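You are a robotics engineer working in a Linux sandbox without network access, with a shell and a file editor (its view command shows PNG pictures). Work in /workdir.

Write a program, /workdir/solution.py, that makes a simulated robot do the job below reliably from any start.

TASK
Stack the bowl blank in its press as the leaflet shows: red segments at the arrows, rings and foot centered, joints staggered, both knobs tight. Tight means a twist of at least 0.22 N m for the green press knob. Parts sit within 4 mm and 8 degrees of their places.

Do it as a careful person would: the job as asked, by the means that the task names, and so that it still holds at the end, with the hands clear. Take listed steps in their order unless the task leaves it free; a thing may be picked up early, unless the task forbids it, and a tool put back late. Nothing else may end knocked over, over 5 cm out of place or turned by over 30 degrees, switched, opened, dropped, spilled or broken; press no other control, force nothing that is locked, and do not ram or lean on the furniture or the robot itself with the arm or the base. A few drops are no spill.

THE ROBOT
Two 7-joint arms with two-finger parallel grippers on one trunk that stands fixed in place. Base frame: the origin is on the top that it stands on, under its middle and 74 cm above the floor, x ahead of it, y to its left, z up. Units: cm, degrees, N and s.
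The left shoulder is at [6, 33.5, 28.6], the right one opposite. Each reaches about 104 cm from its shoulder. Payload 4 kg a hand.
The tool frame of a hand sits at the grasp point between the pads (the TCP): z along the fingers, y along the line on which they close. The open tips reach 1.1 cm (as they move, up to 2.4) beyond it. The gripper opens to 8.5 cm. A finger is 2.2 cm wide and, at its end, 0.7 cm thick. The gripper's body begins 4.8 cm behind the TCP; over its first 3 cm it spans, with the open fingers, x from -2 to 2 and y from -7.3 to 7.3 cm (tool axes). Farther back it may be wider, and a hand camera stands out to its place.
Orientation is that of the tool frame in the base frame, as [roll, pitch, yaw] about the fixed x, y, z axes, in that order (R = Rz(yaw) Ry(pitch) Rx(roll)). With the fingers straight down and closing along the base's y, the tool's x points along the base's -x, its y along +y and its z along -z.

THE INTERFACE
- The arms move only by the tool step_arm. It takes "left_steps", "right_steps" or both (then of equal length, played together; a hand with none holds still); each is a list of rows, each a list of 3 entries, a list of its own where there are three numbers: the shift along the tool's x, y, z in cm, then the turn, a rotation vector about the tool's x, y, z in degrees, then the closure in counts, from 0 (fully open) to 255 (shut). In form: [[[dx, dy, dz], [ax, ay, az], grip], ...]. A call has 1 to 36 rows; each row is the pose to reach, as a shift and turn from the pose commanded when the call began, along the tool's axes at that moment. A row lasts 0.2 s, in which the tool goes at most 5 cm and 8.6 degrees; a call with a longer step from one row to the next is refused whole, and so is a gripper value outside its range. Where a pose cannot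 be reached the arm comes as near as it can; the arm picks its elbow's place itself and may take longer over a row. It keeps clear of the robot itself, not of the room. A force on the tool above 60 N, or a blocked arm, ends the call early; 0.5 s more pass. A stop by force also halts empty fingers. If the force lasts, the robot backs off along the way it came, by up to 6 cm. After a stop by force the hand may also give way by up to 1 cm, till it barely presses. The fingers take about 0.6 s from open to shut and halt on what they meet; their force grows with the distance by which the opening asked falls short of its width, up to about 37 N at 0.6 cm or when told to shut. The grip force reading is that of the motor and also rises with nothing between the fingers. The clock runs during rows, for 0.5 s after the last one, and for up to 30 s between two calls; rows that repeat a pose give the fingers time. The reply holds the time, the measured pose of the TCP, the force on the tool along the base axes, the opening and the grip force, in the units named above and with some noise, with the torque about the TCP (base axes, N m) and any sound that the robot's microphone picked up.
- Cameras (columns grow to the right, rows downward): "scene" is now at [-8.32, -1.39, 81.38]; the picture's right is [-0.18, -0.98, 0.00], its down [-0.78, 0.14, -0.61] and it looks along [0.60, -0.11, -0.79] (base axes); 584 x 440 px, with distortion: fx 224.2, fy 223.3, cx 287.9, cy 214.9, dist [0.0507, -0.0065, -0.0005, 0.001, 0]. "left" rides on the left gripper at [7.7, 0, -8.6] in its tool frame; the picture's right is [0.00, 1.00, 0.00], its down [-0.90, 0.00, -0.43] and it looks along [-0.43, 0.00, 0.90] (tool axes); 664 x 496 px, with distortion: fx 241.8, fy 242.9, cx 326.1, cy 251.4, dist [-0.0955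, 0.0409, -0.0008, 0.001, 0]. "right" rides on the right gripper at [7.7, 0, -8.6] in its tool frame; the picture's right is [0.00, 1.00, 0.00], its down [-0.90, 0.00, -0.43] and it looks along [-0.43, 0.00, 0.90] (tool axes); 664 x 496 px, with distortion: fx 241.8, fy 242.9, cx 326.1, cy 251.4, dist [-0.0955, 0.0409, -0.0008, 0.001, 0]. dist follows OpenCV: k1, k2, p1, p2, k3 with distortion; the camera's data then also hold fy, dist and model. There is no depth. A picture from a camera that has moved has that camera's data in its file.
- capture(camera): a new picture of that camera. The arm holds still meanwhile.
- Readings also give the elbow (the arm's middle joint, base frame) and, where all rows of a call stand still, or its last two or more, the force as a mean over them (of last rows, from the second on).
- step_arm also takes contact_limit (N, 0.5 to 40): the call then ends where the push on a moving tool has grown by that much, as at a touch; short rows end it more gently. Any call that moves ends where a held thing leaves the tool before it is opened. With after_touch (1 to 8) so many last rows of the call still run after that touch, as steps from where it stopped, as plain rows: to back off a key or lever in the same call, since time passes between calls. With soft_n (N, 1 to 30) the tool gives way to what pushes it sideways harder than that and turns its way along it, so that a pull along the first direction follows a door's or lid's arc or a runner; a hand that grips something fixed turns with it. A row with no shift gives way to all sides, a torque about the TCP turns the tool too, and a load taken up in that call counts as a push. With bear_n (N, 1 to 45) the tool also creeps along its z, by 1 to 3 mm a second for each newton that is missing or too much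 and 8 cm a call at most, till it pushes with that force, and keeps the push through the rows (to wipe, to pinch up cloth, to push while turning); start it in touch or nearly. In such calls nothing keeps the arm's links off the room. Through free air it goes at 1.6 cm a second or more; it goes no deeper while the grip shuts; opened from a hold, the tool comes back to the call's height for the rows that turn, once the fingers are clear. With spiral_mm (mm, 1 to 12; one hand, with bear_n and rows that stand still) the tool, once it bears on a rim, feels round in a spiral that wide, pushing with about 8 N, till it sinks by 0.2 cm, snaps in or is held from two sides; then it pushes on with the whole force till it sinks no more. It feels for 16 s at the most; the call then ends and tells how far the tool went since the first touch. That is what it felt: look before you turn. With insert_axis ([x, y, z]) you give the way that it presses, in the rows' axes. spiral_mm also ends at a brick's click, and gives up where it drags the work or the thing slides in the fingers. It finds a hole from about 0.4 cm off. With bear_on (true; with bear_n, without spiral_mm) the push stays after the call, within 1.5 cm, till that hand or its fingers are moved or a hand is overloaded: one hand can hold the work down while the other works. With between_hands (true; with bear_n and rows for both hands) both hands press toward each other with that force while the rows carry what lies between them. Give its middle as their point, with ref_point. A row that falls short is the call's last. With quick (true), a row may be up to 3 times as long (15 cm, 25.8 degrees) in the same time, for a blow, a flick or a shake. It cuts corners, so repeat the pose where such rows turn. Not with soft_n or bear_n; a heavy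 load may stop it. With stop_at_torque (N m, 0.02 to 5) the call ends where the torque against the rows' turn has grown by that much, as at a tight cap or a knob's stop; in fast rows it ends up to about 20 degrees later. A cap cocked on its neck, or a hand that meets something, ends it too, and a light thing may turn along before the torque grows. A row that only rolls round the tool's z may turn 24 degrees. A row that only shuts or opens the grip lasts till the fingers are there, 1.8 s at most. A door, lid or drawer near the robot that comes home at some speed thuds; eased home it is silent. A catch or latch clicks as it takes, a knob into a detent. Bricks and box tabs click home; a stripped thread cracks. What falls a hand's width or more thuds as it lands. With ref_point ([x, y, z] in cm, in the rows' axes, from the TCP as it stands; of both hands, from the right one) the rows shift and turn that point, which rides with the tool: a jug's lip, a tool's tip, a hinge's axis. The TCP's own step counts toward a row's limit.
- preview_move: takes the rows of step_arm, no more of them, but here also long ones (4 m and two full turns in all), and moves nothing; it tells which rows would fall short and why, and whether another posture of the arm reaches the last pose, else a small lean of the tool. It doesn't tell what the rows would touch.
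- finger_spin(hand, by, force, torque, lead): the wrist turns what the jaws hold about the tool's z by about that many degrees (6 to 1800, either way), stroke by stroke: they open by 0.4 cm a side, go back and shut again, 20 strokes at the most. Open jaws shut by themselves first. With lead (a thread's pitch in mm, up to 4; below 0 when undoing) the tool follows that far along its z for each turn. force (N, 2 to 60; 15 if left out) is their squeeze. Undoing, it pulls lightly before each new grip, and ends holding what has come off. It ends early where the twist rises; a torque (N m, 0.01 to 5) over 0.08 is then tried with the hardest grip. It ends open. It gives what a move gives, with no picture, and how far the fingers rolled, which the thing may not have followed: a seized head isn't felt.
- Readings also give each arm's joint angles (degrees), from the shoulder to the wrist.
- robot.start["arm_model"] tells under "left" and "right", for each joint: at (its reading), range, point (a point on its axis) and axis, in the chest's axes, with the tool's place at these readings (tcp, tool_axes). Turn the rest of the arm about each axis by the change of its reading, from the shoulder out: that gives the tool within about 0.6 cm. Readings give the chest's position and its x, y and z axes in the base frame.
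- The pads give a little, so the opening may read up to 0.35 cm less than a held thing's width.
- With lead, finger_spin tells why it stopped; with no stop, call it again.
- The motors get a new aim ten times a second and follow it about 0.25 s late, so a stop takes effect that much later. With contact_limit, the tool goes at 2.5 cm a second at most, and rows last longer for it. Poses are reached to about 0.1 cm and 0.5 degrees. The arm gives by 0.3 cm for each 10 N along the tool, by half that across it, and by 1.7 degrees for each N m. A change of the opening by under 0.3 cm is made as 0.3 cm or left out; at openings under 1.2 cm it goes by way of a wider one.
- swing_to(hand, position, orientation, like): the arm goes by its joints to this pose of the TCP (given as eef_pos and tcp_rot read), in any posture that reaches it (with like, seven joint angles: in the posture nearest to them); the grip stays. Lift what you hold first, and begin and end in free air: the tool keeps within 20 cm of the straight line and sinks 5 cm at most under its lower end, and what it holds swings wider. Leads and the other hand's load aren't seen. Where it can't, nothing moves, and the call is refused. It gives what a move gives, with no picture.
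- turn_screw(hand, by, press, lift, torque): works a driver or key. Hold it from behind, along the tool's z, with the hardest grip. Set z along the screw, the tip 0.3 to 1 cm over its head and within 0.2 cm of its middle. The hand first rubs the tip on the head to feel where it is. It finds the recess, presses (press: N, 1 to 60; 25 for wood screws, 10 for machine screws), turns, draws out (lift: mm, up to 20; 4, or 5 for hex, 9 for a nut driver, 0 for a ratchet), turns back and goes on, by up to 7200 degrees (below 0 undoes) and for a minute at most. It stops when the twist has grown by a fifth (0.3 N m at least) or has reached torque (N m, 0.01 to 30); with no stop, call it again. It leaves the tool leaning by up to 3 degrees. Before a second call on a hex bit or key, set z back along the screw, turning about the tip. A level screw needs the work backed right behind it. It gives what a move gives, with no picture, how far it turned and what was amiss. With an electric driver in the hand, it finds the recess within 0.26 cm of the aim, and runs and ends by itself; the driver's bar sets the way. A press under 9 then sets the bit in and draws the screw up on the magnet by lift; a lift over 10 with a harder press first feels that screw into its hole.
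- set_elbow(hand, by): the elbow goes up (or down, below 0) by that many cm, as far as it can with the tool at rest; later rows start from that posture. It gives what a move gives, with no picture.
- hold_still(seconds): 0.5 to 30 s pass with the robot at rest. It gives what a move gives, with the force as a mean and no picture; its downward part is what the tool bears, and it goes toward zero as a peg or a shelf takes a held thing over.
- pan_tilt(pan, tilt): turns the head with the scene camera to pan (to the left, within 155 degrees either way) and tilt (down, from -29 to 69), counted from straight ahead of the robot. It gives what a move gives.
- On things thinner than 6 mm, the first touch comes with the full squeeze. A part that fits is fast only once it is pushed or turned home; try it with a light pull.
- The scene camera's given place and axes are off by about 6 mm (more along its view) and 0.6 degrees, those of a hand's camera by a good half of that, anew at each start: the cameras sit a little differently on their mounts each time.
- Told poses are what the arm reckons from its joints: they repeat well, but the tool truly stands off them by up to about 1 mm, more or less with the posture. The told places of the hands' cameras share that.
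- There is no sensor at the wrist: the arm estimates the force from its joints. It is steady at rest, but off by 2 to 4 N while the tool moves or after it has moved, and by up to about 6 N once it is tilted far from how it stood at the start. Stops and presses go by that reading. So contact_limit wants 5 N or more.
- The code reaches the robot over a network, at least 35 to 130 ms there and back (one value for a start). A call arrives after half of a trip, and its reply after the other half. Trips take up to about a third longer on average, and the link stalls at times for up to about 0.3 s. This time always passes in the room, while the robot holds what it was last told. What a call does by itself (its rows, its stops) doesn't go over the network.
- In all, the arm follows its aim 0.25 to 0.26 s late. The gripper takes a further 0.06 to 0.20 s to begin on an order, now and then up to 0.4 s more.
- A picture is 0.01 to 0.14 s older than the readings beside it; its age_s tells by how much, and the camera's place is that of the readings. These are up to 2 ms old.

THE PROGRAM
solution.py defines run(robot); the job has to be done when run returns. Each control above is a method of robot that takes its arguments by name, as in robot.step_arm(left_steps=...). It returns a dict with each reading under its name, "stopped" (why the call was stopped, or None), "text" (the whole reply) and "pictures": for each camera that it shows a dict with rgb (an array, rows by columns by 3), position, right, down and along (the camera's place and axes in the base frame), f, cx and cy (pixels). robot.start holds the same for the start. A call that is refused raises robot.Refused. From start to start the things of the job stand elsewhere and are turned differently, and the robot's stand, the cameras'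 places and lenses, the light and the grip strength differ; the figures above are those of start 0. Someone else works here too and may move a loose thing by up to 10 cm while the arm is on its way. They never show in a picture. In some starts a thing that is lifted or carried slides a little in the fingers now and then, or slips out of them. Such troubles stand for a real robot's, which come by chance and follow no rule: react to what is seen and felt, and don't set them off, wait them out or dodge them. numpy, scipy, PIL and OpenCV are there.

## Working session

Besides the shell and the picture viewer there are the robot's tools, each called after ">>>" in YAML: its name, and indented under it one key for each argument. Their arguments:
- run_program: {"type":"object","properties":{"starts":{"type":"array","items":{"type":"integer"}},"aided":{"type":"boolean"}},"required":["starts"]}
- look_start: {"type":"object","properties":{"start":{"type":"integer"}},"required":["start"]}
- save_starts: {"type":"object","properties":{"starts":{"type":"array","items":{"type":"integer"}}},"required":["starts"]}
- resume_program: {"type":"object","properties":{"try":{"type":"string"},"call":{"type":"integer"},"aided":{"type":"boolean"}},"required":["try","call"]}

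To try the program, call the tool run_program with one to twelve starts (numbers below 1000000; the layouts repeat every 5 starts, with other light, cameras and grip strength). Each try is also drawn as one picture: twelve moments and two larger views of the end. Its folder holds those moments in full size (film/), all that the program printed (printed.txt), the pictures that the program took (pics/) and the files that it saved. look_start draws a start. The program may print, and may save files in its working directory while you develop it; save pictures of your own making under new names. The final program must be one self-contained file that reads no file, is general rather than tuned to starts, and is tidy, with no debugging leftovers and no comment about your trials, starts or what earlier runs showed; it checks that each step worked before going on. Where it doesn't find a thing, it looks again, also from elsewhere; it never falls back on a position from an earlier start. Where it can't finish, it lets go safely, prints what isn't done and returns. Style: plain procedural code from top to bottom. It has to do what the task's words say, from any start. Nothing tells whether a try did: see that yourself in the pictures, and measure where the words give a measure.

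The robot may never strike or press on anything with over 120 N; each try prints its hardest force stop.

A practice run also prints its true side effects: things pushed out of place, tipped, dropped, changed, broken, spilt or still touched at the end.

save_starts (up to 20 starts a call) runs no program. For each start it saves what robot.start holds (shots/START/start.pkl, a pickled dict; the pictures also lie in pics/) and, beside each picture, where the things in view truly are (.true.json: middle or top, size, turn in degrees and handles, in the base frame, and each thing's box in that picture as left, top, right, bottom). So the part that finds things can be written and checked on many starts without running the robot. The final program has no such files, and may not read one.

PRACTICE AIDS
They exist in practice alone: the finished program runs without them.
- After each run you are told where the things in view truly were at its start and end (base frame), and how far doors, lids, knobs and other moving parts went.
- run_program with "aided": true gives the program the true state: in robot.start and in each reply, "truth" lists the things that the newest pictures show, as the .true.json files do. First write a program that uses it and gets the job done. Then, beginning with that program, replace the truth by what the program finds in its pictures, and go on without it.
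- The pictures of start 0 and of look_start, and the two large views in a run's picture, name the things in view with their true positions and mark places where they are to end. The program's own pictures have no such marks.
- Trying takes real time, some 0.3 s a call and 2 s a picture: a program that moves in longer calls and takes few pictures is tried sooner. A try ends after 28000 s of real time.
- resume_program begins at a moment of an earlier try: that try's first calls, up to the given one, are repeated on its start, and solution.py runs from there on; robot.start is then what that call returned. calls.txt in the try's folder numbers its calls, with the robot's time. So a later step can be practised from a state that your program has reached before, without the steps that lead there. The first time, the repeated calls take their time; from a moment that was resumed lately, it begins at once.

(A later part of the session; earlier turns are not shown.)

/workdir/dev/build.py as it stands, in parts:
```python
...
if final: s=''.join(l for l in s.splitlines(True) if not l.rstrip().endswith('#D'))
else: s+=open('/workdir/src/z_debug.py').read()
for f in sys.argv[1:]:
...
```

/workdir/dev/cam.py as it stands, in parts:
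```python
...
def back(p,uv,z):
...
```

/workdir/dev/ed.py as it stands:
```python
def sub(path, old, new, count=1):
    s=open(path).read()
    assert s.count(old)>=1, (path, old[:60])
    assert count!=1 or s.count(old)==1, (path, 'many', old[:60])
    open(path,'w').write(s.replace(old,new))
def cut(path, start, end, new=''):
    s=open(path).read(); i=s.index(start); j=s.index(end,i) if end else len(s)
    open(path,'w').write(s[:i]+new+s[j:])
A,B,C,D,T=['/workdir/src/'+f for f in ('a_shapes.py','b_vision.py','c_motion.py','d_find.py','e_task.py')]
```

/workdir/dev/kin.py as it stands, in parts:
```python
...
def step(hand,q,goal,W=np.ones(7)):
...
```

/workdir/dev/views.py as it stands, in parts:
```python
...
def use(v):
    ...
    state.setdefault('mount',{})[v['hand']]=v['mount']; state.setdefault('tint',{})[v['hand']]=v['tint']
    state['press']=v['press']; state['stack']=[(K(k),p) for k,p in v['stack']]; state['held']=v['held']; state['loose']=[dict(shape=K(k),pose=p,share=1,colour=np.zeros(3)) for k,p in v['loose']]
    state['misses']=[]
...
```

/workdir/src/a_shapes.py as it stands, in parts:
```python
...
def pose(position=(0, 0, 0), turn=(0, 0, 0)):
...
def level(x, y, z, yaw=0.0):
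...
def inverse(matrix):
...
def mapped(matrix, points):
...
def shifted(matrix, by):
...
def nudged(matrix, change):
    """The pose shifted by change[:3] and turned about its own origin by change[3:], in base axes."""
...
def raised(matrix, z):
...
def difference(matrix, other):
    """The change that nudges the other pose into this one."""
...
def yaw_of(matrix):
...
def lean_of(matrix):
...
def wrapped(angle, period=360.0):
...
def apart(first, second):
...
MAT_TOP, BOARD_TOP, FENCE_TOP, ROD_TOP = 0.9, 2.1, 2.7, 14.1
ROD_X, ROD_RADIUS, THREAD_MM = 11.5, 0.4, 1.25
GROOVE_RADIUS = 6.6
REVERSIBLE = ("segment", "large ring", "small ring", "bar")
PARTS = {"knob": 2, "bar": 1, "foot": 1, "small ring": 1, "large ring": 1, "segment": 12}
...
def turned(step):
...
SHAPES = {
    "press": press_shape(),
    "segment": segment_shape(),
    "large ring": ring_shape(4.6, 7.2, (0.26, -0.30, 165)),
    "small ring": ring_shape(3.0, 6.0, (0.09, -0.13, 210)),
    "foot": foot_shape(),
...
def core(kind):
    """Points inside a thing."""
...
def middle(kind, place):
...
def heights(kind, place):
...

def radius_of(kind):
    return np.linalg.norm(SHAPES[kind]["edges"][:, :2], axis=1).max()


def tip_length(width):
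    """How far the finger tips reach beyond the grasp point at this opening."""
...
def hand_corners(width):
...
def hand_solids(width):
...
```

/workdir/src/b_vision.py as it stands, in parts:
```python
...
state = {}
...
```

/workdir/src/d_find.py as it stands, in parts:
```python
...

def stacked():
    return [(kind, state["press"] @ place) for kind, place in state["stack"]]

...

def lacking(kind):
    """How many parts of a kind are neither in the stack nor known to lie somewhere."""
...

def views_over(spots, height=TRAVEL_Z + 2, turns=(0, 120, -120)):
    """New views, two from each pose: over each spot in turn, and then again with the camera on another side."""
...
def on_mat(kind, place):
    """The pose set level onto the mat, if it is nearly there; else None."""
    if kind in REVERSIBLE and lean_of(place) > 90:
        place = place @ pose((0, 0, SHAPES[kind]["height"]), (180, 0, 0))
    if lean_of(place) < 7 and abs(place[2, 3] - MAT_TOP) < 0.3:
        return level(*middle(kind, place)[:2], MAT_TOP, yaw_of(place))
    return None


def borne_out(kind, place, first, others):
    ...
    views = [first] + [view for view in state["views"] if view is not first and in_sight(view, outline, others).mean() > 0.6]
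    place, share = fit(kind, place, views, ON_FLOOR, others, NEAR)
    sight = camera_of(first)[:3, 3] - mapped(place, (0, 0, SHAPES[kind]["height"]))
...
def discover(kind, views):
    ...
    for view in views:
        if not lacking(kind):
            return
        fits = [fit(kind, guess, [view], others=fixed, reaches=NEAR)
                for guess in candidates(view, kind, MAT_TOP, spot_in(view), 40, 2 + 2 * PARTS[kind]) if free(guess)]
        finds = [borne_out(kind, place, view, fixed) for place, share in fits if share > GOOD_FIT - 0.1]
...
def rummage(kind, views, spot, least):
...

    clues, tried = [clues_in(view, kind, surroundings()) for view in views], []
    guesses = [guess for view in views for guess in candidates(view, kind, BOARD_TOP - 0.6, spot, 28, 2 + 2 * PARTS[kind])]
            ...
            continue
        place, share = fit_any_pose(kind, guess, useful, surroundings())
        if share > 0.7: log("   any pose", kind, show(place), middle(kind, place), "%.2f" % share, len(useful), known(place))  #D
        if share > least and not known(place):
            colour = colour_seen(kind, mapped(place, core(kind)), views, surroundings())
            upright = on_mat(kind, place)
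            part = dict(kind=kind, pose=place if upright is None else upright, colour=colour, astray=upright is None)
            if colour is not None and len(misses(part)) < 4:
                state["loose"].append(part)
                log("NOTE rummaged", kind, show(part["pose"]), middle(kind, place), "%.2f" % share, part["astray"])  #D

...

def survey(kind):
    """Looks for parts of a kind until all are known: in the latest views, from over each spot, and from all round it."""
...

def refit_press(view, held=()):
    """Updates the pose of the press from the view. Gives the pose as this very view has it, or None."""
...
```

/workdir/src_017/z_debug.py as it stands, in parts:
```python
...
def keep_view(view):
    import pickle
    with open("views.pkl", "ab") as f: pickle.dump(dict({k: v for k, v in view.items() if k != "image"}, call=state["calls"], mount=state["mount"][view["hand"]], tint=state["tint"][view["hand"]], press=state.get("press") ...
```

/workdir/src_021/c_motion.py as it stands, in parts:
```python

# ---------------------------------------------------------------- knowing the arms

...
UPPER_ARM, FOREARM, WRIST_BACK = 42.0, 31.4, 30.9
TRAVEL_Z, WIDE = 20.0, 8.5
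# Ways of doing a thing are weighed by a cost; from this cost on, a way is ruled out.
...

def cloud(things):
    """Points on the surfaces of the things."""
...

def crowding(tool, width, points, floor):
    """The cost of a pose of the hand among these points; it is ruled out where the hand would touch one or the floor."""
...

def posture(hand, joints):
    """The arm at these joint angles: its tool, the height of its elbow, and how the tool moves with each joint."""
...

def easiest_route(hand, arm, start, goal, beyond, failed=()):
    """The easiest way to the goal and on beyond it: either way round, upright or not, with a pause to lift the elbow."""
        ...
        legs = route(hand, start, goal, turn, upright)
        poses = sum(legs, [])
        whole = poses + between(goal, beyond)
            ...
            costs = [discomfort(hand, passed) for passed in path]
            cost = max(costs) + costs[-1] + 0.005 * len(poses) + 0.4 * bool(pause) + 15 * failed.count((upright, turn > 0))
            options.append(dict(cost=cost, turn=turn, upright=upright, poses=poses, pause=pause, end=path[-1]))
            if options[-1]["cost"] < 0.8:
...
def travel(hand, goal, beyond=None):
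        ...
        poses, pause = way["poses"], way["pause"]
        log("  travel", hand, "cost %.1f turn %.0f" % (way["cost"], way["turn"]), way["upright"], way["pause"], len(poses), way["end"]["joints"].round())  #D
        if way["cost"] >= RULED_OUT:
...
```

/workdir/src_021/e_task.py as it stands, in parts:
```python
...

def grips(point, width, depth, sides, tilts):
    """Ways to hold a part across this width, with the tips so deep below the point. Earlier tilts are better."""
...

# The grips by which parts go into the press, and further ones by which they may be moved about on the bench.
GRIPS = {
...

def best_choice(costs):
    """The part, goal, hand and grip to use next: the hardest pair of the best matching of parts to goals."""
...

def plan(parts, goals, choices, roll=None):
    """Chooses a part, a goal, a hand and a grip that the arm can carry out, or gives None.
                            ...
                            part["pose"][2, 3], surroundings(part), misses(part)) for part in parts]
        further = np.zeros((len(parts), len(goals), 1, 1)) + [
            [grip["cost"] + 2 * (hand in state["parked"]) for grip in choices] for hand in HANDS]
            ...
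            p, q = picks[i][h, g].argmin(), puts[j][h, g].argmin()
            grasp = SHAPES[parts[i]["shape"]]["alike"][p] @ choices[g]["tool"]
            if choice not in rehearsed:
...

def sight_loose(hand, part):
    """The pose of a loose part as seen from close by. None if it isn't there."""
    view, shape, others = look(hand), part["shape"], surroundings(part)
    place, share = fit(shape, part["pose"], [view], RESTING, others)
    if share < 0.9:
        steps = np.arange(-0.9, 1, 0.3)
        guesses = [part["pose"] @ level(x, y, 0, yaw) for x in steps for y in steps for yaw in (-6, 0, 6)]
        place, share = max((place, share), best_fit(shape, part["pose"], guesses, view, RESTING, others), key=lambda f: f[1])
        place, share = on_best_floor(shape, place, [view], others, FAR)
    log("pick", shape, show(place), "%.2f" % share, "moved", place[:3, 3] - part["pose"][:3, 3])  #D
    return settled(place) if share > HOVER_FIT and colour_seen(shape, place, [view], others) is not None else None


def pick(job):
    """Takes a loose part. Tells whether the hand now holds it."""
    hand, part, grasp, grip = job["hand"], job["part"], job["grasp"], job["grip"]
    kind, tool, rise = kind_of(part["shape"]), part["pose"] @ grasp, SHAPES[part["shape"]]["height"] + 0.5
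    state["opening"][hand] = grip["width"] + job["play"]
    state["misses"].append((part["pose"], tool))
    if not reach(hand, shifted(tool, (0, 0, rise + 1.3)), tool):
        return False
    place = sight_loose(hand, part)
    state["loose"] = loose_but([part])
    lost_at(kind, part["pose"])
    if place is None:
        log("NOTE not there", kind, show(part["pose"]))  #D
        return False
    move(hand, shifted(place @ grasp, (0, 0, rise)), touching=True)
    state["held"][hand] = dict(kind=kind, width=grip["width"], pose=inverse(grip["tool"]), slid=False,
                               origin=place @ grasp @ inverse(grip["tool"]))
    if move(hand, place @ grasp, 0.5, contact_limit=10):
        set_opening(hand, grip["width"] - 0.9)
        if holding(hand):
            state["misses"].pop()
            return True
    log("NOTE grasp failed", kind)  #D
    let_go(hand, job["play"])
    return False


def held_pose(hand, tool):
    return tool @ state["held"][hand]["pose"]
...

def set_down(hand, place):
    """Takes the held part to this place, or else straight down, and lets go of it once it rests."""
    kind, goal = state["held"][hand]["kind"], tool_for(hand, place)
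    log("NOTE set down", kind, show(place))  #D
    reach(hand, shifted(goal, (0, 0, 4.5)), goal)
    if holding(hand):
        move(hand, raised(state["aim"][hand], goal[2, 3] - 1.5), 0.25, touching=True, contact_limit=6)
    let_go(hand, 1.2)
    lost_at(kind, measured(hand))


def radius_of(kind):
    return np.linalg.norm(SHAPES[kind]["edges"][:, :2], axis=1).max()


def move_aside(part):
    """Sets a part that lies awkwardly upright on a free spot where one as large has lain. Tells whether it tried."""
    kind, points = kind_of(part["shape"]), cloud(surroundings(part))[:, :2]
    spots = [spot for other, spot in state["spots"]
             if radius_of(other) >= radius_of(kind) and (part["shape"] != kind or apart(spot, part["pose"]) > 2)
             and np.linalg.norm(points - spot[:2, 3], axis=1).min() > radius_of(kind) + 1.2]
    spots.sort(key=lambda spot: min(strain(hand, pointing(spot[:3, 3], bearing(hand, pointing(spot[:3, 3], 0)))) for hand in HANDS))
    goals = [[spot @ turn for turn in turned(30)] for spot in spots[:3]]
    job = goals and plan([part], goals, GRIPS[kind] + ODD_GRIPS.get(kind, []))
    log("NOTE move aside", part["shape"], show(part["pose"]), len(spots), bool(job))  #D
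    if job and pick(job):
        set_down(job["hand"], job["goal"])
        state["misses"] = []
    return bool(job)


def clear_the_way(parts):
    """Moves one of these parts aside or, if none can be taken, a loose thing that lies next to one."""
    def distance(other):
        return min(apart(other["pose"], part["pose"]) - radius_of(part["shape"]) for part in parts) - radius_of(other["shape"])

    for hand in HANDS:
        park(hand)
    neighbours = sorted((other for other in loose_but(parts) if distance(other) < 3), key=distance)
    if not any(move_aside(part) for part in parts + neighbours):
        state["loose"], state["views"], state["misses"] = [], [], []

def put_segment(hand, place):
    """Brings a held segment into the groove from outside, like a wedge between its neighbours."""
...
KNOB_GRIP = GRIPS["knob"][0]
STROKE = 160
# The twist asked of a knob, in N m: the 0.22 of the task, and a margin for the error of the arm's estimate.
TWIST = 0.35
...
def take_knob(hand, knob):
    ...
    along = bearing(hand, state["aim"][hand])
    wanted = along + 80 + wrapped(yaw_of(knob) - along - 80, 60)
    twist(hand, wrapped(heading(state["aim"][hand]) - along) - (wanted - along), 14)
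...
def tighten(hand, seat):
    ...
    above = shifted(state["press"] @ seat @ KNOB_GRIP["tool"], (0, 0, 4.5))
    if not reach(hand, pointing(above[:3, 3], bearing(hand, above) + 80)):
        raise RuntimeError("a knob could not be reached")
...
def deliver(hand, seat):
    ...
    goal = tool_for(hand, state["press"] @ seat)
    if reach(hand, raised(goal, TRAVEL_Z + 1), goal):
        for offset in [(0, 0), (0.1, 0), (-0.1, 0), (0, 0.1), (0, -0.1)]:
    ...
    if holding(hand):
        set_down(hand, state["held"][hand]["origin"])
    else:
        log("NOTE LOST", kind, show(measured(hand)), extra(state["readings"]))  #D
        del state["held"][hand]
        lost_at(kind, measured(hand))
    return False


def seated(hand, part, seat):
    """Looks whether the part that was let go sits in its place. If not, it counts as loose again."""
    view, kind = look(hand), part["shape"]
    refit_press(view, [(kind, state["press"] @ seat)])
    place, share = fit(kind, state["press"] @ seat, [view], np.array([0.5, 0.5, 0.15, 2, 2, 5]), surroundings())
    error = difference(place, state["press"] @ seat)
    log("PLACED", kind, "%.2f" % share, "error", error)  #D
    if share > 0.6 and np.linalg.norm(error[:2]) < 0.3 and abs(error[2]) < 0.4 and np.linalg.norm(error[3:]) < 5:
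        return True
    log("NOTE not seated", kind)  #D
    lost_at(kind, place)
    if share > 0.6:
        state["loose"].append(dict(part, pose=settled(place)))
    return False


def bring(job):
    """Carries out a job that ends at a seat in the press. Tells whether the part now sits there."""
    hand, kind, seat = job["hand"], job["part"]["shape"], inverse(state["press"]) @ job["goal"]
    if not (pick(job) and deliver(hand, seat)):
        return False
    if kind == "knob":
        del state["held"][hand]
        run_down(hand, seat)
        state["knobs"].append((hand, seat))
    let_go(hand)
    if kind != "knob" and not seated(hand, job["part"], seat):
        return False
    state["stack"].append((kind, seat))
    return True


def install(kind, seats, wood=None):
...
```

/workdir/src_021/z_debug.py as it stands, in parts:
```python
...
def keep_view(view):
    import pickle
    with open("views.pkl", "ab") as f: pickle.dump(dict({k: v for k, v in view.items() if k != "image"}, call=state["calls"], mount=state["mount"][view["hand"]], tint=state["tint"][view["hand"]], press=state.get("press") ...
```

```bash
cd /workdir && PYTHONPATH=dev python3 - <<'E'
from ed import *
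for f in (B,T):
    sub(f,'RESTING','ON_FLOOR',0)
sub(B,'ON_FLOOR = np.array([2, 2, 0.1, 0.3, 0.3, 20])','ON_FLOOR = np.array([2, 2, 0.08, 0.3, 0.3, 20])')
sub(A,'''def radius_of(kind):''','''def twins(kind):
    """All poses of a part in its own frame that look the same, upside down too."""
    flips = [pose((0, 0, SHAPES[kind]["height"]), (180, 0, 0))] * (kind in REVERSIBLE)
    return [flip @ alike for flip in [np.eye(4)] + flips for alike in SHAPES[kind]["alike"]]


def radius_of(kind):''')
sub(D,'''    if kind in REVERSIBLE and lean_of(place) > 90:
        place = place @ pose((0, 0, SHAPES[kind]["height"]), (180, 0, 0))
    if lean_of(place) < 7 and abs(place[2, 3] - MAT_TOP) < 0.3:
        return level(*middle(kind, place)[:2], MAT_TOP, yaw_of(place))
    return None
''','''    for twin in twins(kind):
        if lean_of(place @ twin) < 7 and abs((place @ twin)[2, 3] - MAT_TOP) < 0.3:
            return level(*middle(kind, place)[:2], MAT_TOP, yaw_of(place @ twin))
    return None
''')
# ---- what is known goes ahead of the motion
s=open(D).read(); i=s.index('def stacked'); j=s.index('def views_over'); known=s[i:j]
open(D,'w').write(s[:i]+s[j:])
s=open(C).read(); i=s.index('def cloud'); j=s.index('def crowding'); cl=s[i:j]; s=s[:i]+s[j:]
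s=s.replace('# ---------------------------------------------------------------- knowing the arms','''# ---------------------------------------------------------------- what is known of the bench

# The stack holds pairs of a kind and a seat, which is a pose in the frame of the press. A loose part is
# astray unless it stands on the mat. Things are pairs of a kind and a pose in the base frame.

'''+known.replace('def lacking','''def vacant():
    """The kinds, woods and seats of the design that are still to be filled, in their order."""
    return [step for step in state["design"] if all(apart(step[2], seat) > 1 for _, seat in state["stack"])]


def lacking''')+cl.replace('shape','kind')+'''def bodies(things):
    """The solids of the things in the base frame, each with the same number of planes."""
    return np.array([np.resize(planes @ inverse(place), (24, 4)) for kind, place in things for planes in SHAPES[kind]["solids"]])


# ---------------------------------------------------------------- knowing the arms''')
open(C,'w').write(s)
sub(C,'TRAVEL_Z, WIDE = 20.0, 8.5','TRAVEL_Z, CARRY_Z, CARRY_GAP, WIDE = 20.0, 4.8, 1.7, 8.5')
cut(C,'def crowding','def posture(','''def crowding(tool, width, points, solids, floor):
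    """The cost of a pose of the hand among these points and solids; it is ruled out where the hand would touch."""
    corners = [mapped(tool, body) for body in hand_corners(round(width, 1))]
    points = mapped(inverse(tool), points)
    points = np.vstack([points[np.linalg.norm(points, axis=1) < 20], (50, 50, 50)])
    gaps = [min((points @ planes[:, :3].T + planes[:, 3]).max(1).min(), (solids[..., :3] @ body.T + solids[..., 3:]).max(1).min())
            for planes, body in zip(hand_solids(round(width, 1)), corners)]
    above = [body[:, 2].min() - floor for body in corners]
    return (RULED_OUT * (min(gaps[:2] + above[:2]) < 0.1 or min(gaps[2:]) < 0.25 or min(above[2:]) < 0.8)
            + 4 * max(0, 1.3 - min(gaps[2:])))


''')
cut(C,'def easiest_route','''        poses = sum(legs, [])''','''def carry_height(hand, tool, points):
    """How low this pose may be set for the hand and its load to stay well clear of the bench and the points."""
    held = state["held"][hand]
    load, width = tool @ held["pose"], round(held["width"], 1)
    room = min(heights(held["kind"], load).min(), mapped(tool, np.vstack(hand_corners(width)))[:, 2].min()) - CARRY_Z
    shares = [entry(points, points + (0, 0, room), place, solids, CARRY_GAP).min()
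              for place, solids in ((tool, hand_solids(width)), (load, SHAPES[held["kind"]]["solids"]))]
    return tool[2, 3] - room * min(1, *shares)


def carried_low(hand, start, legs):
    """The same way, but only as high as it has to be, so that a part that falls comes to little harm."""
    points, goal = cloud(surroundings()), legs[-1][-1]
    points = points[points[:, 2] > CARRY_Z - CARRY_GAP]
    legs = [[tool for tool in leg if tool[2, 3] > TRAVEL_Z - 0.01] for leg in legs]
    needs = [start[2, 3]] + [carry_height(hand, tool, points) for tool in sum(legs, [])] + [goal[2, 3]]
    needs = np.max([needs[:-2], needs[1:-1], needs[2:]], 0)
    levels = iter(np.minimum(np.maximum.accumulate(needs), np.maximum.accumulate(needs[::-1])[::-1]))
    result = [[] for _ in legs]
    for leg, poses in zip(legs, result):
        for tool in leg:
            tool = raised(tool, next(levels))
            poses += between(start, tool, stride=4.5, swing=8.5) + [tool] * int(tool[2, 3] > start[2, 3] + 2)
            start = tool
    return result + [between(start, goal)]


def easiest_route(hand, arm, start, goal, beyond, failed=()):
    """The easiest way to the goal and on beyond it: either way round, upright or not, with a pause to lift the elbow."""
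    short, options = wrapped(heading(goal) - heading(start)), []
    carrying = hand in state["held"] and max(start[2, 3], goal[2, 3]) < TRAVEL_Z + 2
    for high, upright, turn in itertools.product({not carrying, True}, (False, True), (short, short - np.copysign(360, short))):
        legs = route(hand, start, goal, turn, upright)
        legs = legs if high or len(legs) == 1 else carried_low(hand, start, legs)
''')
sub(C,'''            cost = max(costs) + costs[-1] + 0.005 * len(poses) + 0.4 * bool(pause) + 15 * failed.count((upright, turn > 0))
''','''            cost = (max(costs) + costs[-1] + 0.005 * len(poses) + 0.4 * bool(pause) + 3 * (high and carrying)
                    + 15 * failed.count((upright, turn > 0)))
''')
sub(C,'''len(poses), way["end"]["joints"].round())  #D''','''len(poses), way["end"]["joints"].round(), np.array([p[2, 3] for p in poses]).round().astype(int) if hand in state["held"] else "")  #D''')

# ---- finding
cut(D,'    clues, tried = [clues_in','        place, share = fit_any_pose','''    clues = [clues_in(view, kind, surroundings()) for view in views]
    tried = [at[:2, 3] for other, at in surroundings() if other == kind]
    guesses = [guess for view in views for guess in candidates(view, kind, BOARD_TOP - 0.6, spot, 28, 2 + 2 * PARTS[kind])]
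    for guess in sorted(guesses, key=lambda guess: np.linalg.norm(guess[:2, 3] - spot[:2])):
        if not lacking(kind) or any(np.linalg.norm(guess[:2, 3] - other) < 1.5 for other in tried):
            continue
        tried.append(guess[:2, 3])
        useful = [clue for clue in clues if in_sight(clue["view"], mapped(guess, core(kind)), surroundings()).mean() > 0.6]
        if len(useful) < 3:
            continue
''')
cut(D,'            colour = colour_seen(kind, mapped(place, core(kind))','            if colour is not None and len','''            upright = on_mat(kind, place)
            points = mapped(place, core(kind)) if upright is None else mapped(upright, SHAPES[kind]["face"])
            colour = colour_seen(kind, points, views, surroundings())
            part = dict(kind=kind, pose=place if upright is None else upright, colour=colour, astray=upright is None)
''')
cut(D,'def survey','def refit_press','''def take_in(views):
    for kind in PARTS:
        discover(kind, views)


def survey(kind):
    """Looks for parts of a kind until all are known: in the latest views, from over each spot, and from all round it."""
    discover(kind, state["views"][::-1])
    tour = views_over(spots_for(kind), turns=(0,))
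    while lacking(kind) and (views := next(tour, None)):
        take_in(views)
    for least in (GOOD_FIT, GOOD_FIT - 0.06):
        for spot in spots_for(kind):
            if lacking(kind):
                views = sum(views_over([spot]), [])
                take_in(views)
                rummage(kind, views, spot, least)
    if lacking(kind):
        raise RuntimeError(f"a {kind} was not found")


def of_wood(wood):
    """The loose segments of this wood. As the light varies, the woods are told apart by ranking them."""
    wanted = [other for _, other, _ in vacant()]
    ranked = sorted(loose("segment"), key=lambda part: 1.5 * part["colour"][0] - part["colour"][2])
    others = sorted(ranked[wanted.count("pale"):], key=lambda part: -part["colour"][0] - 0.3 * part["colour"][2])
    return {"pale": ranked[:wanted.count("pale")], "red": others[:wanted.count("red")], "dark": others[wanted.count("red"):]}[wood]


''')
sub(D,'''    clues = [clues_in(view, kind, surroundings()) for view in views]
''','''    if not lacking(kind):
        return
    clues = [clues_in(view, kind, surroundings()) for view in views]
''')

# ---- task
cut(T,'# The grips by which parts','def best_choice','''def grips_round(point, closing, width, angles=np.arange(0, 360, 22.5)):
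    """Ways to hold a part at a point from all round the axis along which the jaws close, more or less deeply."""
    axis = pose(point, {"x": (0, 0, 90), "y": (0, 0, 0), "z": (90, 0, 0)}[closing])
    return [dict(tool=axis @ pointing((0, 0, 0), side, angle) @ pose((0, 0, beyond - tip_length(width))), width=width, cost=cost)
            for side in (0, 180) for angle in angles for beyond, cost in ((0.6, 0), (0, 0.7), (-0.4, 2))]


# The grips by which parts go into the press, and those by which they may be moved about on the bench.
GRIPS = {
    "segment": grips((0, 0, 2.2), 2.4, 1.42, (90, -90), (30, 20, 10, 0, 40)),
    "large ring": grips((5.9, 0, 1.8), 2.6, 1.6, (90, -90), (10, 0)),
    "small ring": grips((4.5, 0, 1.8), 3.0, 1.6, (90, -90), (10, 0)),
    "foot": grips((0, 0, 2.8), 4.4, 1.4, (0,), (10, 0, 20)),
    "bar": grips((0, 0, 2.2), 3.6, 2.0, (0,), (25, 35, 15)),
    "knob": grips((0, 0, 2.5), 3.75, 2.0, (0,), (0,)),
}
ODD_GRIPS = {
    "segment": [grip for closing, width in (("x", 2.4), ("y", 4.0), ("z", 2.2)) for grip in grips_round((0, 0, 1.1), closing, width)],
    "large ring": grips_round((5.9, 0, 0.95), "x", 2.6, (-20, 0, 20)),
    "small ring": grips_round((4.5, 0, 0.95), "x", 3.0, (-20, 0, 20)),
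    "foot": grips_round((0, 0, 2.35), "y", 4.4, (-20, 0, 20)),
    "bar": [grip for x in (0, -4, 4) for grip in grips_round((x, 0, 1.1), "y", 3.6, range(-40, 41, 20))
            + grips_round((x, 0, 1.1), "z", 2.2, range(-40, 41, 20))],
    "knob": grips_round((0, 0, 2.45), "y", 3.75) + grips_round((0, 0, 2.45), "x", 4.1),
}
# A part that can't be set upright in one go is first let go with one of these directions downward.
HALFWAY = {"segment": [(1, 0, 0), (-1, 0, 0), (-0.26, 0.97, 0)], "knob": [(0, 1, 0)], "bar": [(0, 0.77, -0.64), (0, -0.77, -0.64)]}


def hold_costs(kind, places, choices, play, things, avoid=()):
    """The cost of holding a part: by hand, by grip, and by which of the places it is taken to have."""
    points, solids = cloud(things), bodies(things)
    costs = np.full((len(HANDS), len(choices), len(places)), float(RULED_OUT))
    for g, p in np.ndindex(costs.shape[1:]):
        tool = places[p] @ choices[g]["tool"]
        if tool[2, 2] > -0.45 or abs(tool[2, 1]) > 0.7 or any(np.linalg.norm(difference(tool, other)) < 7 for other in avoid):
            continue
        for h, hand in enumerate(HANDS):
            costs[h, g, p] = (strain(hand, tool) + 0.5 * strain(hand, raised(tool, TRAVEL_Z)) + 3 * abs(tool[2, 1])
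                              + 0.002 * abs(wrapped(heading(tool) - heading(state["aim"][hand])))
                              + 0.05 * abs(wrapped(heading(tool) - bearing(hand, tool) - WOUND_BACK)) * (choices is GRIPS["knob"]))
        if costs[:, g, p].min() < RULED_OUT:
            floor = max(MAT_TOP, heights(kind, places[p]).min())
            costs[:, g, p] += crowding(tool, choices[g]["width"] + play, points, solids, floor)
    return costs


''')
cut(T,'def plan(','        further = np.zeros','''def plan(kind, parts, goals, choices):
    """Chooses a part, a goal, a hand and a grip that the arm can carry out, or gives None.

    Each goal is a list of poses, any of which will do. The fingers open less only where room is short.
    """
    puts = [hold_costs(kind, goal, choices, 0.8, surroundings(*parts)) for goal in goals]
    for play in (1.3, 0.7) if parts and goals else ():
        picks = [hold_costs(kind, part["pose"] @ twins(kind), choices, play + 0.3, surroundings(part), misses(part))
                 for part in parts]
''')
sub(T,'SHAPES[parts[i]["shape"]]["alike"][p] @ choices','twins(kind)[p] @ choices')
sub(T,'parts[i]["shape"]','kind',0)
cut(T,'def sight_loose','def held_pose','''def sight_loose(hand, part):
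    """The pose of a loose part as seen from close by. None if it isn't there."""
    view, kind, others = look(hand), part["kind"], surroundings(part)
    slack = np.array([0.2, 0.2, 0.2, 2, 2, 2]) if part["astray"] else ON_FLOOR
    place, share = fit(kind, part["pose"], [view], slack, others)
    if share < 0.9:
        steps = np.arange(-0.9, 1, 0.3) / (1 + part["astray"])
        guesses = [nudged(part["pose"], np.array([x, y, 0, 0, 0, yaw])) for x in steps for y in steps for yaw in (-6, 0, 6)]
        place, share = max((place, share), best_fit(kind, part["pose"], guesses, view, slack, others), key=lambda f: f[1])
    log("pick", kind, show(place), "%.2f" % share, "moved", place[:3, 3] - part["pose"][:3, 3])  #D
    if share < HOVER_FIT or colour_seen(kind, mapped(place, core(kind)), [view], others) is None:
        return None
    return place if part["astray"] else on_mat(kind, place)


def pick(job):
    """Takes a loose part, coming from above in the plane of the pads. Tells whether the hand now holds it."""
    hand, part, grasp, grip = job["hand"], job["part"], job["grasp"], job["grip"]
    kind, tool = part["kind"], part["pose"] @ grasp
    up = ((0, 0, 1) - tool[2, 1] * tool[:3, 1]) * (min(np.ptp(heights(kind, part["pose"])), 3.5) + 0.5)
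    state["opening"][hand] = grip["width"] + job["play"]
    state["misses"].append((part["pose"], tool))
    if not reach(hand, shifted(tool, up + (0, 0, 1.3)), tool):
        return False
    place = sight_loose(hand, part)
    state["loose"] = loose_but([part])
    lost_at(kind, part["pose"])
    if place is None:
        log("NOTE not there", kind, show(part["pose"]))  #D
        return False
    move(hand, shifted(place @ grasp, up), touching=True)
    state["held"][hand] = dict(kind=kind, width=grip["width"], pose=inverse(grip["tool"]), slid=False,
                               origin=place @ grasp @ inverse(grip["tool"]))
    if move(hand, place @ grasp, 0.5, contact_limit=10):
        set_opening(hand, grip["width"] - 0.9)
        if holding(hand):
            state["misses"].pop()
            return True
    log("NOTE grasp failed", kind, extra(state["readings"])[:60], reading(hand, "width"))  #D
    let_go(hand, job["play"])
    return False


''')
cut(T,'def set_down','def put_segment','''def set_down(hand, place):
    """Takes the held part to this place, or else straight down, and lets go of it once it rests.

    If the part has fallen, it may have upset others, so all that was known of them is in doubt.
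    """
    kind, goal = state["held"][hand]["kind"], tool_for(hand, place)
    if holding(hand):
        log("NOTE set down", kind, show(place))  #D
        reach(hand, shifted(goal, (0, 0, 4.5)), goal)
    if holding(hand):
        move(hand, raised(state["aim"][hand], goal[2, 3] - 1.5), 0.25, touching=True, contact_limit=6)
    else:
        log("NOTE LOST", kind, show(measured(hand)))  #D
        state["loose"], state["in doubt"] = [], True
    lost_at(kind, measured(hand))
    let_go(hand, 1.2)


def lying(kind, down):
    """The pose of a part on a floor at the origin, with this direction of its own downward."""
    place = pose(turn=Rotation.align_vectors([(0, 0, -1)], [down])[0].as_rotvec(degrees=True))
    return shifted(place, (*-middle(kind, place)[:2], -heights(kind, place).min()))


def move_aside(part):
    """Sets a part that lies awkwardly on a free spot where one as large has lain. Tells whether it tried."""
    kind, points = part["kind"], cloud(surroundings(part))[:, :2]
    spots = [spot for other, spot in state["spots"]
             if radius_of(other) >= radius_of(kind) and (part["astray"] or apart(spot, part["pose"]) > 2)
             and np.linalg.norm(points - spot[:2, 3], axis=1).min() > radius_of(kind) + 1.2]
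    spots.sort(key=lambda spot: 0.03 * apart(spot, part["pose"])
               + min(strain(hand, pointing(spot[:3, 3], bearing(hand, pointing(spot[:3, 3], 0)))) for hand in HANDS))
    for downs in ([(0, 0, -1)], HALFWAY.get(kind, [])):
        goals = [[spot @ turn @ lying(kind, down) for turn in turned(30)] for spot in spots[:3] for down in downs]
        job = plan(kind, [part], goals, ODD_GRIPS[kind])
        log("NOTE move aside", kind, show(part["pose"]), len(spots), downs[:1], bool(job))  #D
        if job:
            if pick(job):
                set_down(job["hand"], job["goal"])
                state["misses"] = []
            return True
    return False


def clear_the_way(parts):
    """Moves the highest of these parts aside or, if none can be taken, a loose thing that lies next to one."""
    def distance(other):
        return min(apart(other["pose"], part["pose"]) - radius_of(part["kind"]) for part in parts) - radius_of(other["kind"])

    for hand in HANDS:
        park(hand)
    parts = sorted(parts, key=lambda part: -middle(part["kind"], part["pose"])[2])
    neighbours = sorted((other for other in loose_but(parts) if distance(other) < 3), key=distance)
    if not any(move_aside(part) for part in parts + neighbours):
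        state["loose"], state["views"], state["misses"] = [], [], []


''')
sub(T,'STROKE = 160\n','STROKE = 160\n')
sub(T,'''    wanted = along + 80 + wrapped(yaw_of(knob) - along - 80, 60)''','''    wanted = along + WOUND_BACK + wrapped(yaw_of(knob) - along - WOUND_BACK, 60)''')
sub(T,'bearing(hand, above) + 80)','bearing(hand, above) + WOUND_BACK)')
sub(T,'STROKE = 160\n','')
sub(T,'''def grips(point''','''# A knob is turned in strokes, each of which begins with the wrist wound back.
STROKE, WOUND_BACK = 160, 80


def grips(point''')
sub(T,'if reach(hand, raised(goal, TRAVEL_Z + 1), goal):','if reach(hand, shifted(goal, (0, 0, hover_height(kind, seat) + 1.5)), goal):')
cut(T,'''    if holding(hand):
        set_down(hand, state["held"][hand]["origin"])
    else:
        log("NOTE LOST"''',None,'''    set_down(hand, state["held"][hand]["origin"])
    return False


def sits(view, kind, seat):
    """Whether the view shows a part of the stack in its seat."""
    refit_press(view)
    wanted = state["press"] @ seat
    others = [thing for thing in surroundings() if apart(thing[1], wanted) > 0.1]
    place, share = fit(kind, wanted, [view], np.array([0.5, 0.5, 0.15, 2, 2, 5]), others)
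    error = difference(place, wanted)
    log("sits", kind, "%.2f" % share, "error", error)  #D
    return share > 0.7 and np.linalg.norm(error[:2]) < 0.3 and abs(error[2]) < 0.4 and np.linalg.norm(error[3:]) < 5


def review():
    """Looks from all round at the top layer of the stack, and strikes off what isn't in its seat."""
    top = [thing for thing in state["stack"] if thing[0] == state["stack"][-1][0] != "knob"]
    views = sum(views_over([state["press"][:3, 3]]), []) if top else []
    upset = [thing for thing in top if sum(sits(view, *thing) for view in views) < len(views) / 3]
    log("NOTE review", len(top), [(kind, show(seat)) for kind, seat in upset])  #D
    state["stack"] = [thing for thing in state["stack"] if not any(thing is other for other in upset)]
    state["in doubt"] = bool(upset)
    for kind, seat in upset:
        lost_at(kind, state["press"] @ seat)


def bring(job):
    """Carries out a job that ends at a seat in the press. Tells whether all went well."""
    hand, kind, seat = job["hand"], job["part"]["kind"], inverse(state["press"]) @ job["goal"]
    if not (pick(job) and deliver(hand, seat)):
        return False
    if kind == "knob":
        del state["held"][hand]
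        run_down(hand, seat)
        state["knobs"].append((hand, seat))
    let_go(hand)
    state["stack"].append((kind, seat))
    state["in doubt"] = kind != "knob" and not sits(look(hand), kind, seat)
    log("NOTE in doubt" if state["in doubt"] else "placed", kind)  #D
    checkpoint()  #D
    if np.abs(reading(hand, "joint angles")[[2, 4]]).max() > 70:
        park(hand)
    return not state["in doubt"]


def build():
    """Fills the seats of the design in their order. What has gone astray or is in doubt is seen to first."""
    setbacks = 0
    while steps := vacant():
        kind, wood, _ = steps[0]
        if setbacks > 24:
            raise RuntimeError(f"a {kind} could not be brought to its place")
        if not any(part["astray"] for part in state["loose"]):
            survey(kind)
        astray = [part for part in state["loose"] if part["astray"]]
        if astray:
            clear_the_way(astray)
            setbacks += 1
        elif state["in doubt"]:
            review()
        else:
            parts = of_wood(wood) if wood else loose(kind)
            goals = [state["press"] @ seat @ SHAPES[kind]["alike"] for *sort, seat in steps if sort == [kind, wood]]
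            job = plan(kind, [part for part in parts if len(misses(part)) < 2], goals, GRIPS[kind])
            if job is None:
                clear_the_way(parts)
            setbacks += job is None or not bring(job)


# ---------------------------------------------------------------- the job

def design(arrows):
    """The kind, wood and seat of each part, in the order of the leaflet."""
    woods = {"red": arrows, "dark": arrows + 60, "pale": np.r_[arrows + 30, arrows + 90]}
    steps = [("segment", wood, level(0, 0, 0, angle) @ pose((GROOVE_RADIUS, 0, BOARD_TOP)))
             for wood, angles in woods.items() for angle in angles]
    steps += [("large ring", None, level(0, 0, 4.3, 15)), ("small ring", None, level(0, 0, 6.1)),
              ("foot", None, level(0, 0, 7.9)), ("bar", None, level(0, 0, 10.7))]
    return steps + [("knob", None, level(x, 0, 13.0)) for x in (-ROD_X, ROD_X)]


def begin(robot):
    state.clear()
    state.update({"robot": robot, "readings": dict(robot.start), "chest": pose(robot.start["chest position"]),
                  "views": [], "loose": [], "stack": [], "knobs": [], "spots": [], "misses": [], "parked": set(),
                  "in doubt": False})
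    state["chest"][:3, :3] = np.transpose(robot.start["chest axes"])
    for name in ("held", "aim", "aim readings", "arm", "shoulder", "camera on tool", "mount", "tint", "opening", "last seen"):
        state[name] = {}
    for hand in HANDS:
        forget_aim(hand)
        picture = robot.start["pictures"][hand]
        state["arm"][hand] = {name: np.array(value, float) for name, value in robot.start["arm_model"][hand].items()}
        state["shoulder"][hand] = mapped(state["chest"], state["arm"][hand]["point"][1])
        state["camera on tool"][hand] = inverse(measured(hand)) @ make_view(hand, picture, WIDE)["told"]
        state["mount"][hand], state["tint"][hand], state["opening"][hand] = np.eye(4), np.zeros(3), WIDE
        state["views"].append(make_view(hand, picture, WIDE))


def take_stock():
    """Measures the press and the cameras, reads the arrows, and notes the parts that are in view."""
    first_views = state["views"]
    state["press"] = find_press()
    for hand in ("left", "right"):
        calibrate_hand(hand)
    state["design"] = design(arrow_angles(state["views"][-4:]))
    state["views"] = first_views + state["views"][-8:]
    take_in(state["views"][::-1])
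    checkpoint()  #D


def run(robot):
    begin(robot)
    try:
        take_stock()
        build()
        clamp()
        print("The blank is stacked and both knobs are tight.")
    except (RuntimeError, robot.Refused) as trouble:
        print(f"Not finished: {trouble}.")
        for hand in set(HANDS) - state["parked"]:
            if hand in state["held"]:
                set_down(hand, state["held"][hand]["origin"])
            else:
                let_go(hand, 1.4)
    for hand in HANDS:
        park(hand)
''')
sub('/workdir/src/z_debug.py','p["shape"]','p["kind"]')
E
sed -i 's/dict(shape=K(k),pose=p,share=1,colour=np.zeros(3))/dict(kind=K(k),pose=p,share=1,colour=np.zeros(3),astray=False)/' dev/views.py
grep -n '"shape"\|kind_of\|settled\|FLOORS\|recall' src/*.py; cat dev/simplan.py; python3 -c "
import sys; sys.path.insert(0,'dev')
from h import *
print({k:max(len(p) for p in s['solids']) for k,s in SHAPES.items()}, {k:len(v) for k,v in ODD_GRIPS.items()})"
```

```text
from h import *
import h, sys
n=int(sys.argv[1]); seed=int(sys.argv[2]); rng=np.random.default_rng(seed); quiet=len(sys.argv)>3
s,t=shot(n)
class R:
    class Refused(Exception): pass
    start=s
    def __init__(self): self.q={k:np.array(s[k+'_joint angles'],float) for k in HANDS}; self.worst=[]
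    def rep(self,text=''):
        r=dict(stopped=None,text=text)
        for k in HANDS:
            a=posture(k,self.q[k]); r[k+'_joint angles']=self.q[k]; r[k+'_eef_pos']=a['tool'][:3,3]; r[k+'_tcp_rot']=Rotation.from_matrix(a['tool'][:3,:3]).as_euler('xyz',degrees=True); r[k+'_elbow']=np.array([0,0,a['elbow']]); r[k+'_contact_force']=np.zeros(3); r[k+'_width']=state['opening'][k]
        return r
    def step_arm(self,**kw):
        for k in HANDS:
            if k+'_steps' in kw:
                P=[state['aim'][k]@pose(r[0],r[1]) for r in kw[k+'_steps']]
                path=rehearse(k,posture(k,self.q[k]),P+[P[-1]]); self.q[k]=path[-1]['joints']
                self.worst.append((max(discomfort(k,a) for a in path),min(a['elbow'] for a in path)))
        return self.rep()
    def set_elbow(self,hand,by): self.q[hand]=with_high_elbow(hand,posture(hand,self.q[hand]))['joints']; return self.rep()
    def preview_move(self,**kw): return dict(text='')
    def swing_to(self,hand,position,like,orientation):
        print('SWING',hand,self.q[hand].round())
        T=pose(position); T[:3,:3]=Rotation.from_euler('xyz',orientation,degrees=True).as_matrix()
        self.q[hand]=rehearse(hand,posture(hand,np.array(like,float)),[T]*6)[-1]['joints']; return self.rep()
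def log(*a):
    if str(a[0]).startswith(('NOTE',) if quiet else ('PLAN','  tr','NOTE')): print(*a)
h.log=log; h.extra=lambda r:''
r=R(); begin(r); state['readings'].update(r.rep()); [forget_aim(k) for k in HANDS]
names={'large glued ring':'large ring','small glued ring':'small ring','bowl foot':'foot'}
for x in t:
    k=names.get(x['name'],x['name'])
    if k=='bowl press': state['press']=level(*x['centre'][:2],0,x['yaw'])
lg=open(glob.glob(f'/workdir/runs/016_start{ {0:4,1:1,2:2,3:3,4:4}[n%5] }/log.txt')[0]).read()
import re
COL={'red':(0.6,-0.28,4.7),'dark':(0.27,-0.2,4.6),'pale':(0.04,-0.08,5.4)}
for m in re.finditer(r'found ([a-z ]+) \(([-\d.]+) ([-\d.]+) [-\d.]+ \| yaw ([-\d.]+)',lg):
    k=m[1]; c=COL.get(k.split()[0],(0,0,0)); k='segment' if 'segment' in k else k; P=level(float(m[2]),float(m[3]),0.9,float(m[4]))
    if lacking(k) and abs(P[1,3]-8)>2 and not any(overlapping(k,P,*th) for th in surroundings()): state['loose'].append(dict(shape=k,pose=P,colour=np.array(c)+rng.normal(0,.01,3),share=1))
state['spots']=[(p['shape'],p['pose']) for p in state['loose']]
print({k:lacking(k) for k in PARTS if lacking(k)})
if seed:
    for part in rng.choice(state['loose'],5):
        for _ in range(50):
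            P=nudged(part['pose'],np.r_[rng.uniform(-7,7,2),0,0,0,rng.uniform(-180,180) if seed>100 else rng.uniform(-10,10)])
            if np.linalg.norm(cloud([(part['shape'],P)])[:,None,:2]-cloud(surroundings(part))[None,:,:2],axis=2).min()>0.6 and not any(overlapping(part['shape'],P,*th) for th in surroundings(part)) and np.hypot(P[0,3]-6,P[1,3]+33)>10.5: part['pose']=P; break
    if seed>200:
        for part,sh in zip(rng.choice(loose('segment'),3,replace=False),[k for k in SHAPES if k.startswith('segment ')]): part['shape']=sh
h.survey=lambda k:None
def sight(hand,part): return part['pose']
h.sight_loose=sight; h.holding=lambda hand:True
last={}
_pick=pick
def pk(job): last['part']=job['part']; return _pick(job)
h.pick=pk
_sd=set_down
def sd(hand,place):
    _sd(hand,place); state['loose'].append(dict(last['part'],shape=kind_of(last['part']['shape']),pose=place))
h.set_down=sd
def dl(hand,seat):
    g=tool_for(hand,state['press']@seat)
    if not reach(hand,raised(g,21),g): print('NOT REACHED')
    move(hand,g)
    if not quiet: print('      ',r.q[hand].round())
    return True
h.deliver=dl; h.seated=lambda *a:True; h.run_down=lambda *a:None; h.clamp=lambda:None; h.checkpoint=lambda:None; h.show=show
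_cw=clear_the_way
def cw(parts):
    keep=state['loose']; _cw(parts)
    if not state['loose']: raise RuntimeError('no way: '+str([(p['shape'],show(p['pose'])) for p in parts]))
h.clear_the_way=cw
t0=time.time()
try: build(np.array([30,150,270]))
except RuntimeError as e: print('FAIL',e)
w=np.array(r.worst); print(n,seed,'worst',w[:,0].max().round(1),'lowest elbow',w[:,1].min().round(1),'placed',len(state['stack']),'t',round(time.time()-t0))
{'press': 14, 'segment': 6, 'large ring': 6, 'small ring': 6, 'foot': 18, 'bar': 6, 'knob': 14} {'segment': 288, 'large ring': 18, 'small ring': 18, 'foot': 18, 'bar': 180, 'knob': 192}
```

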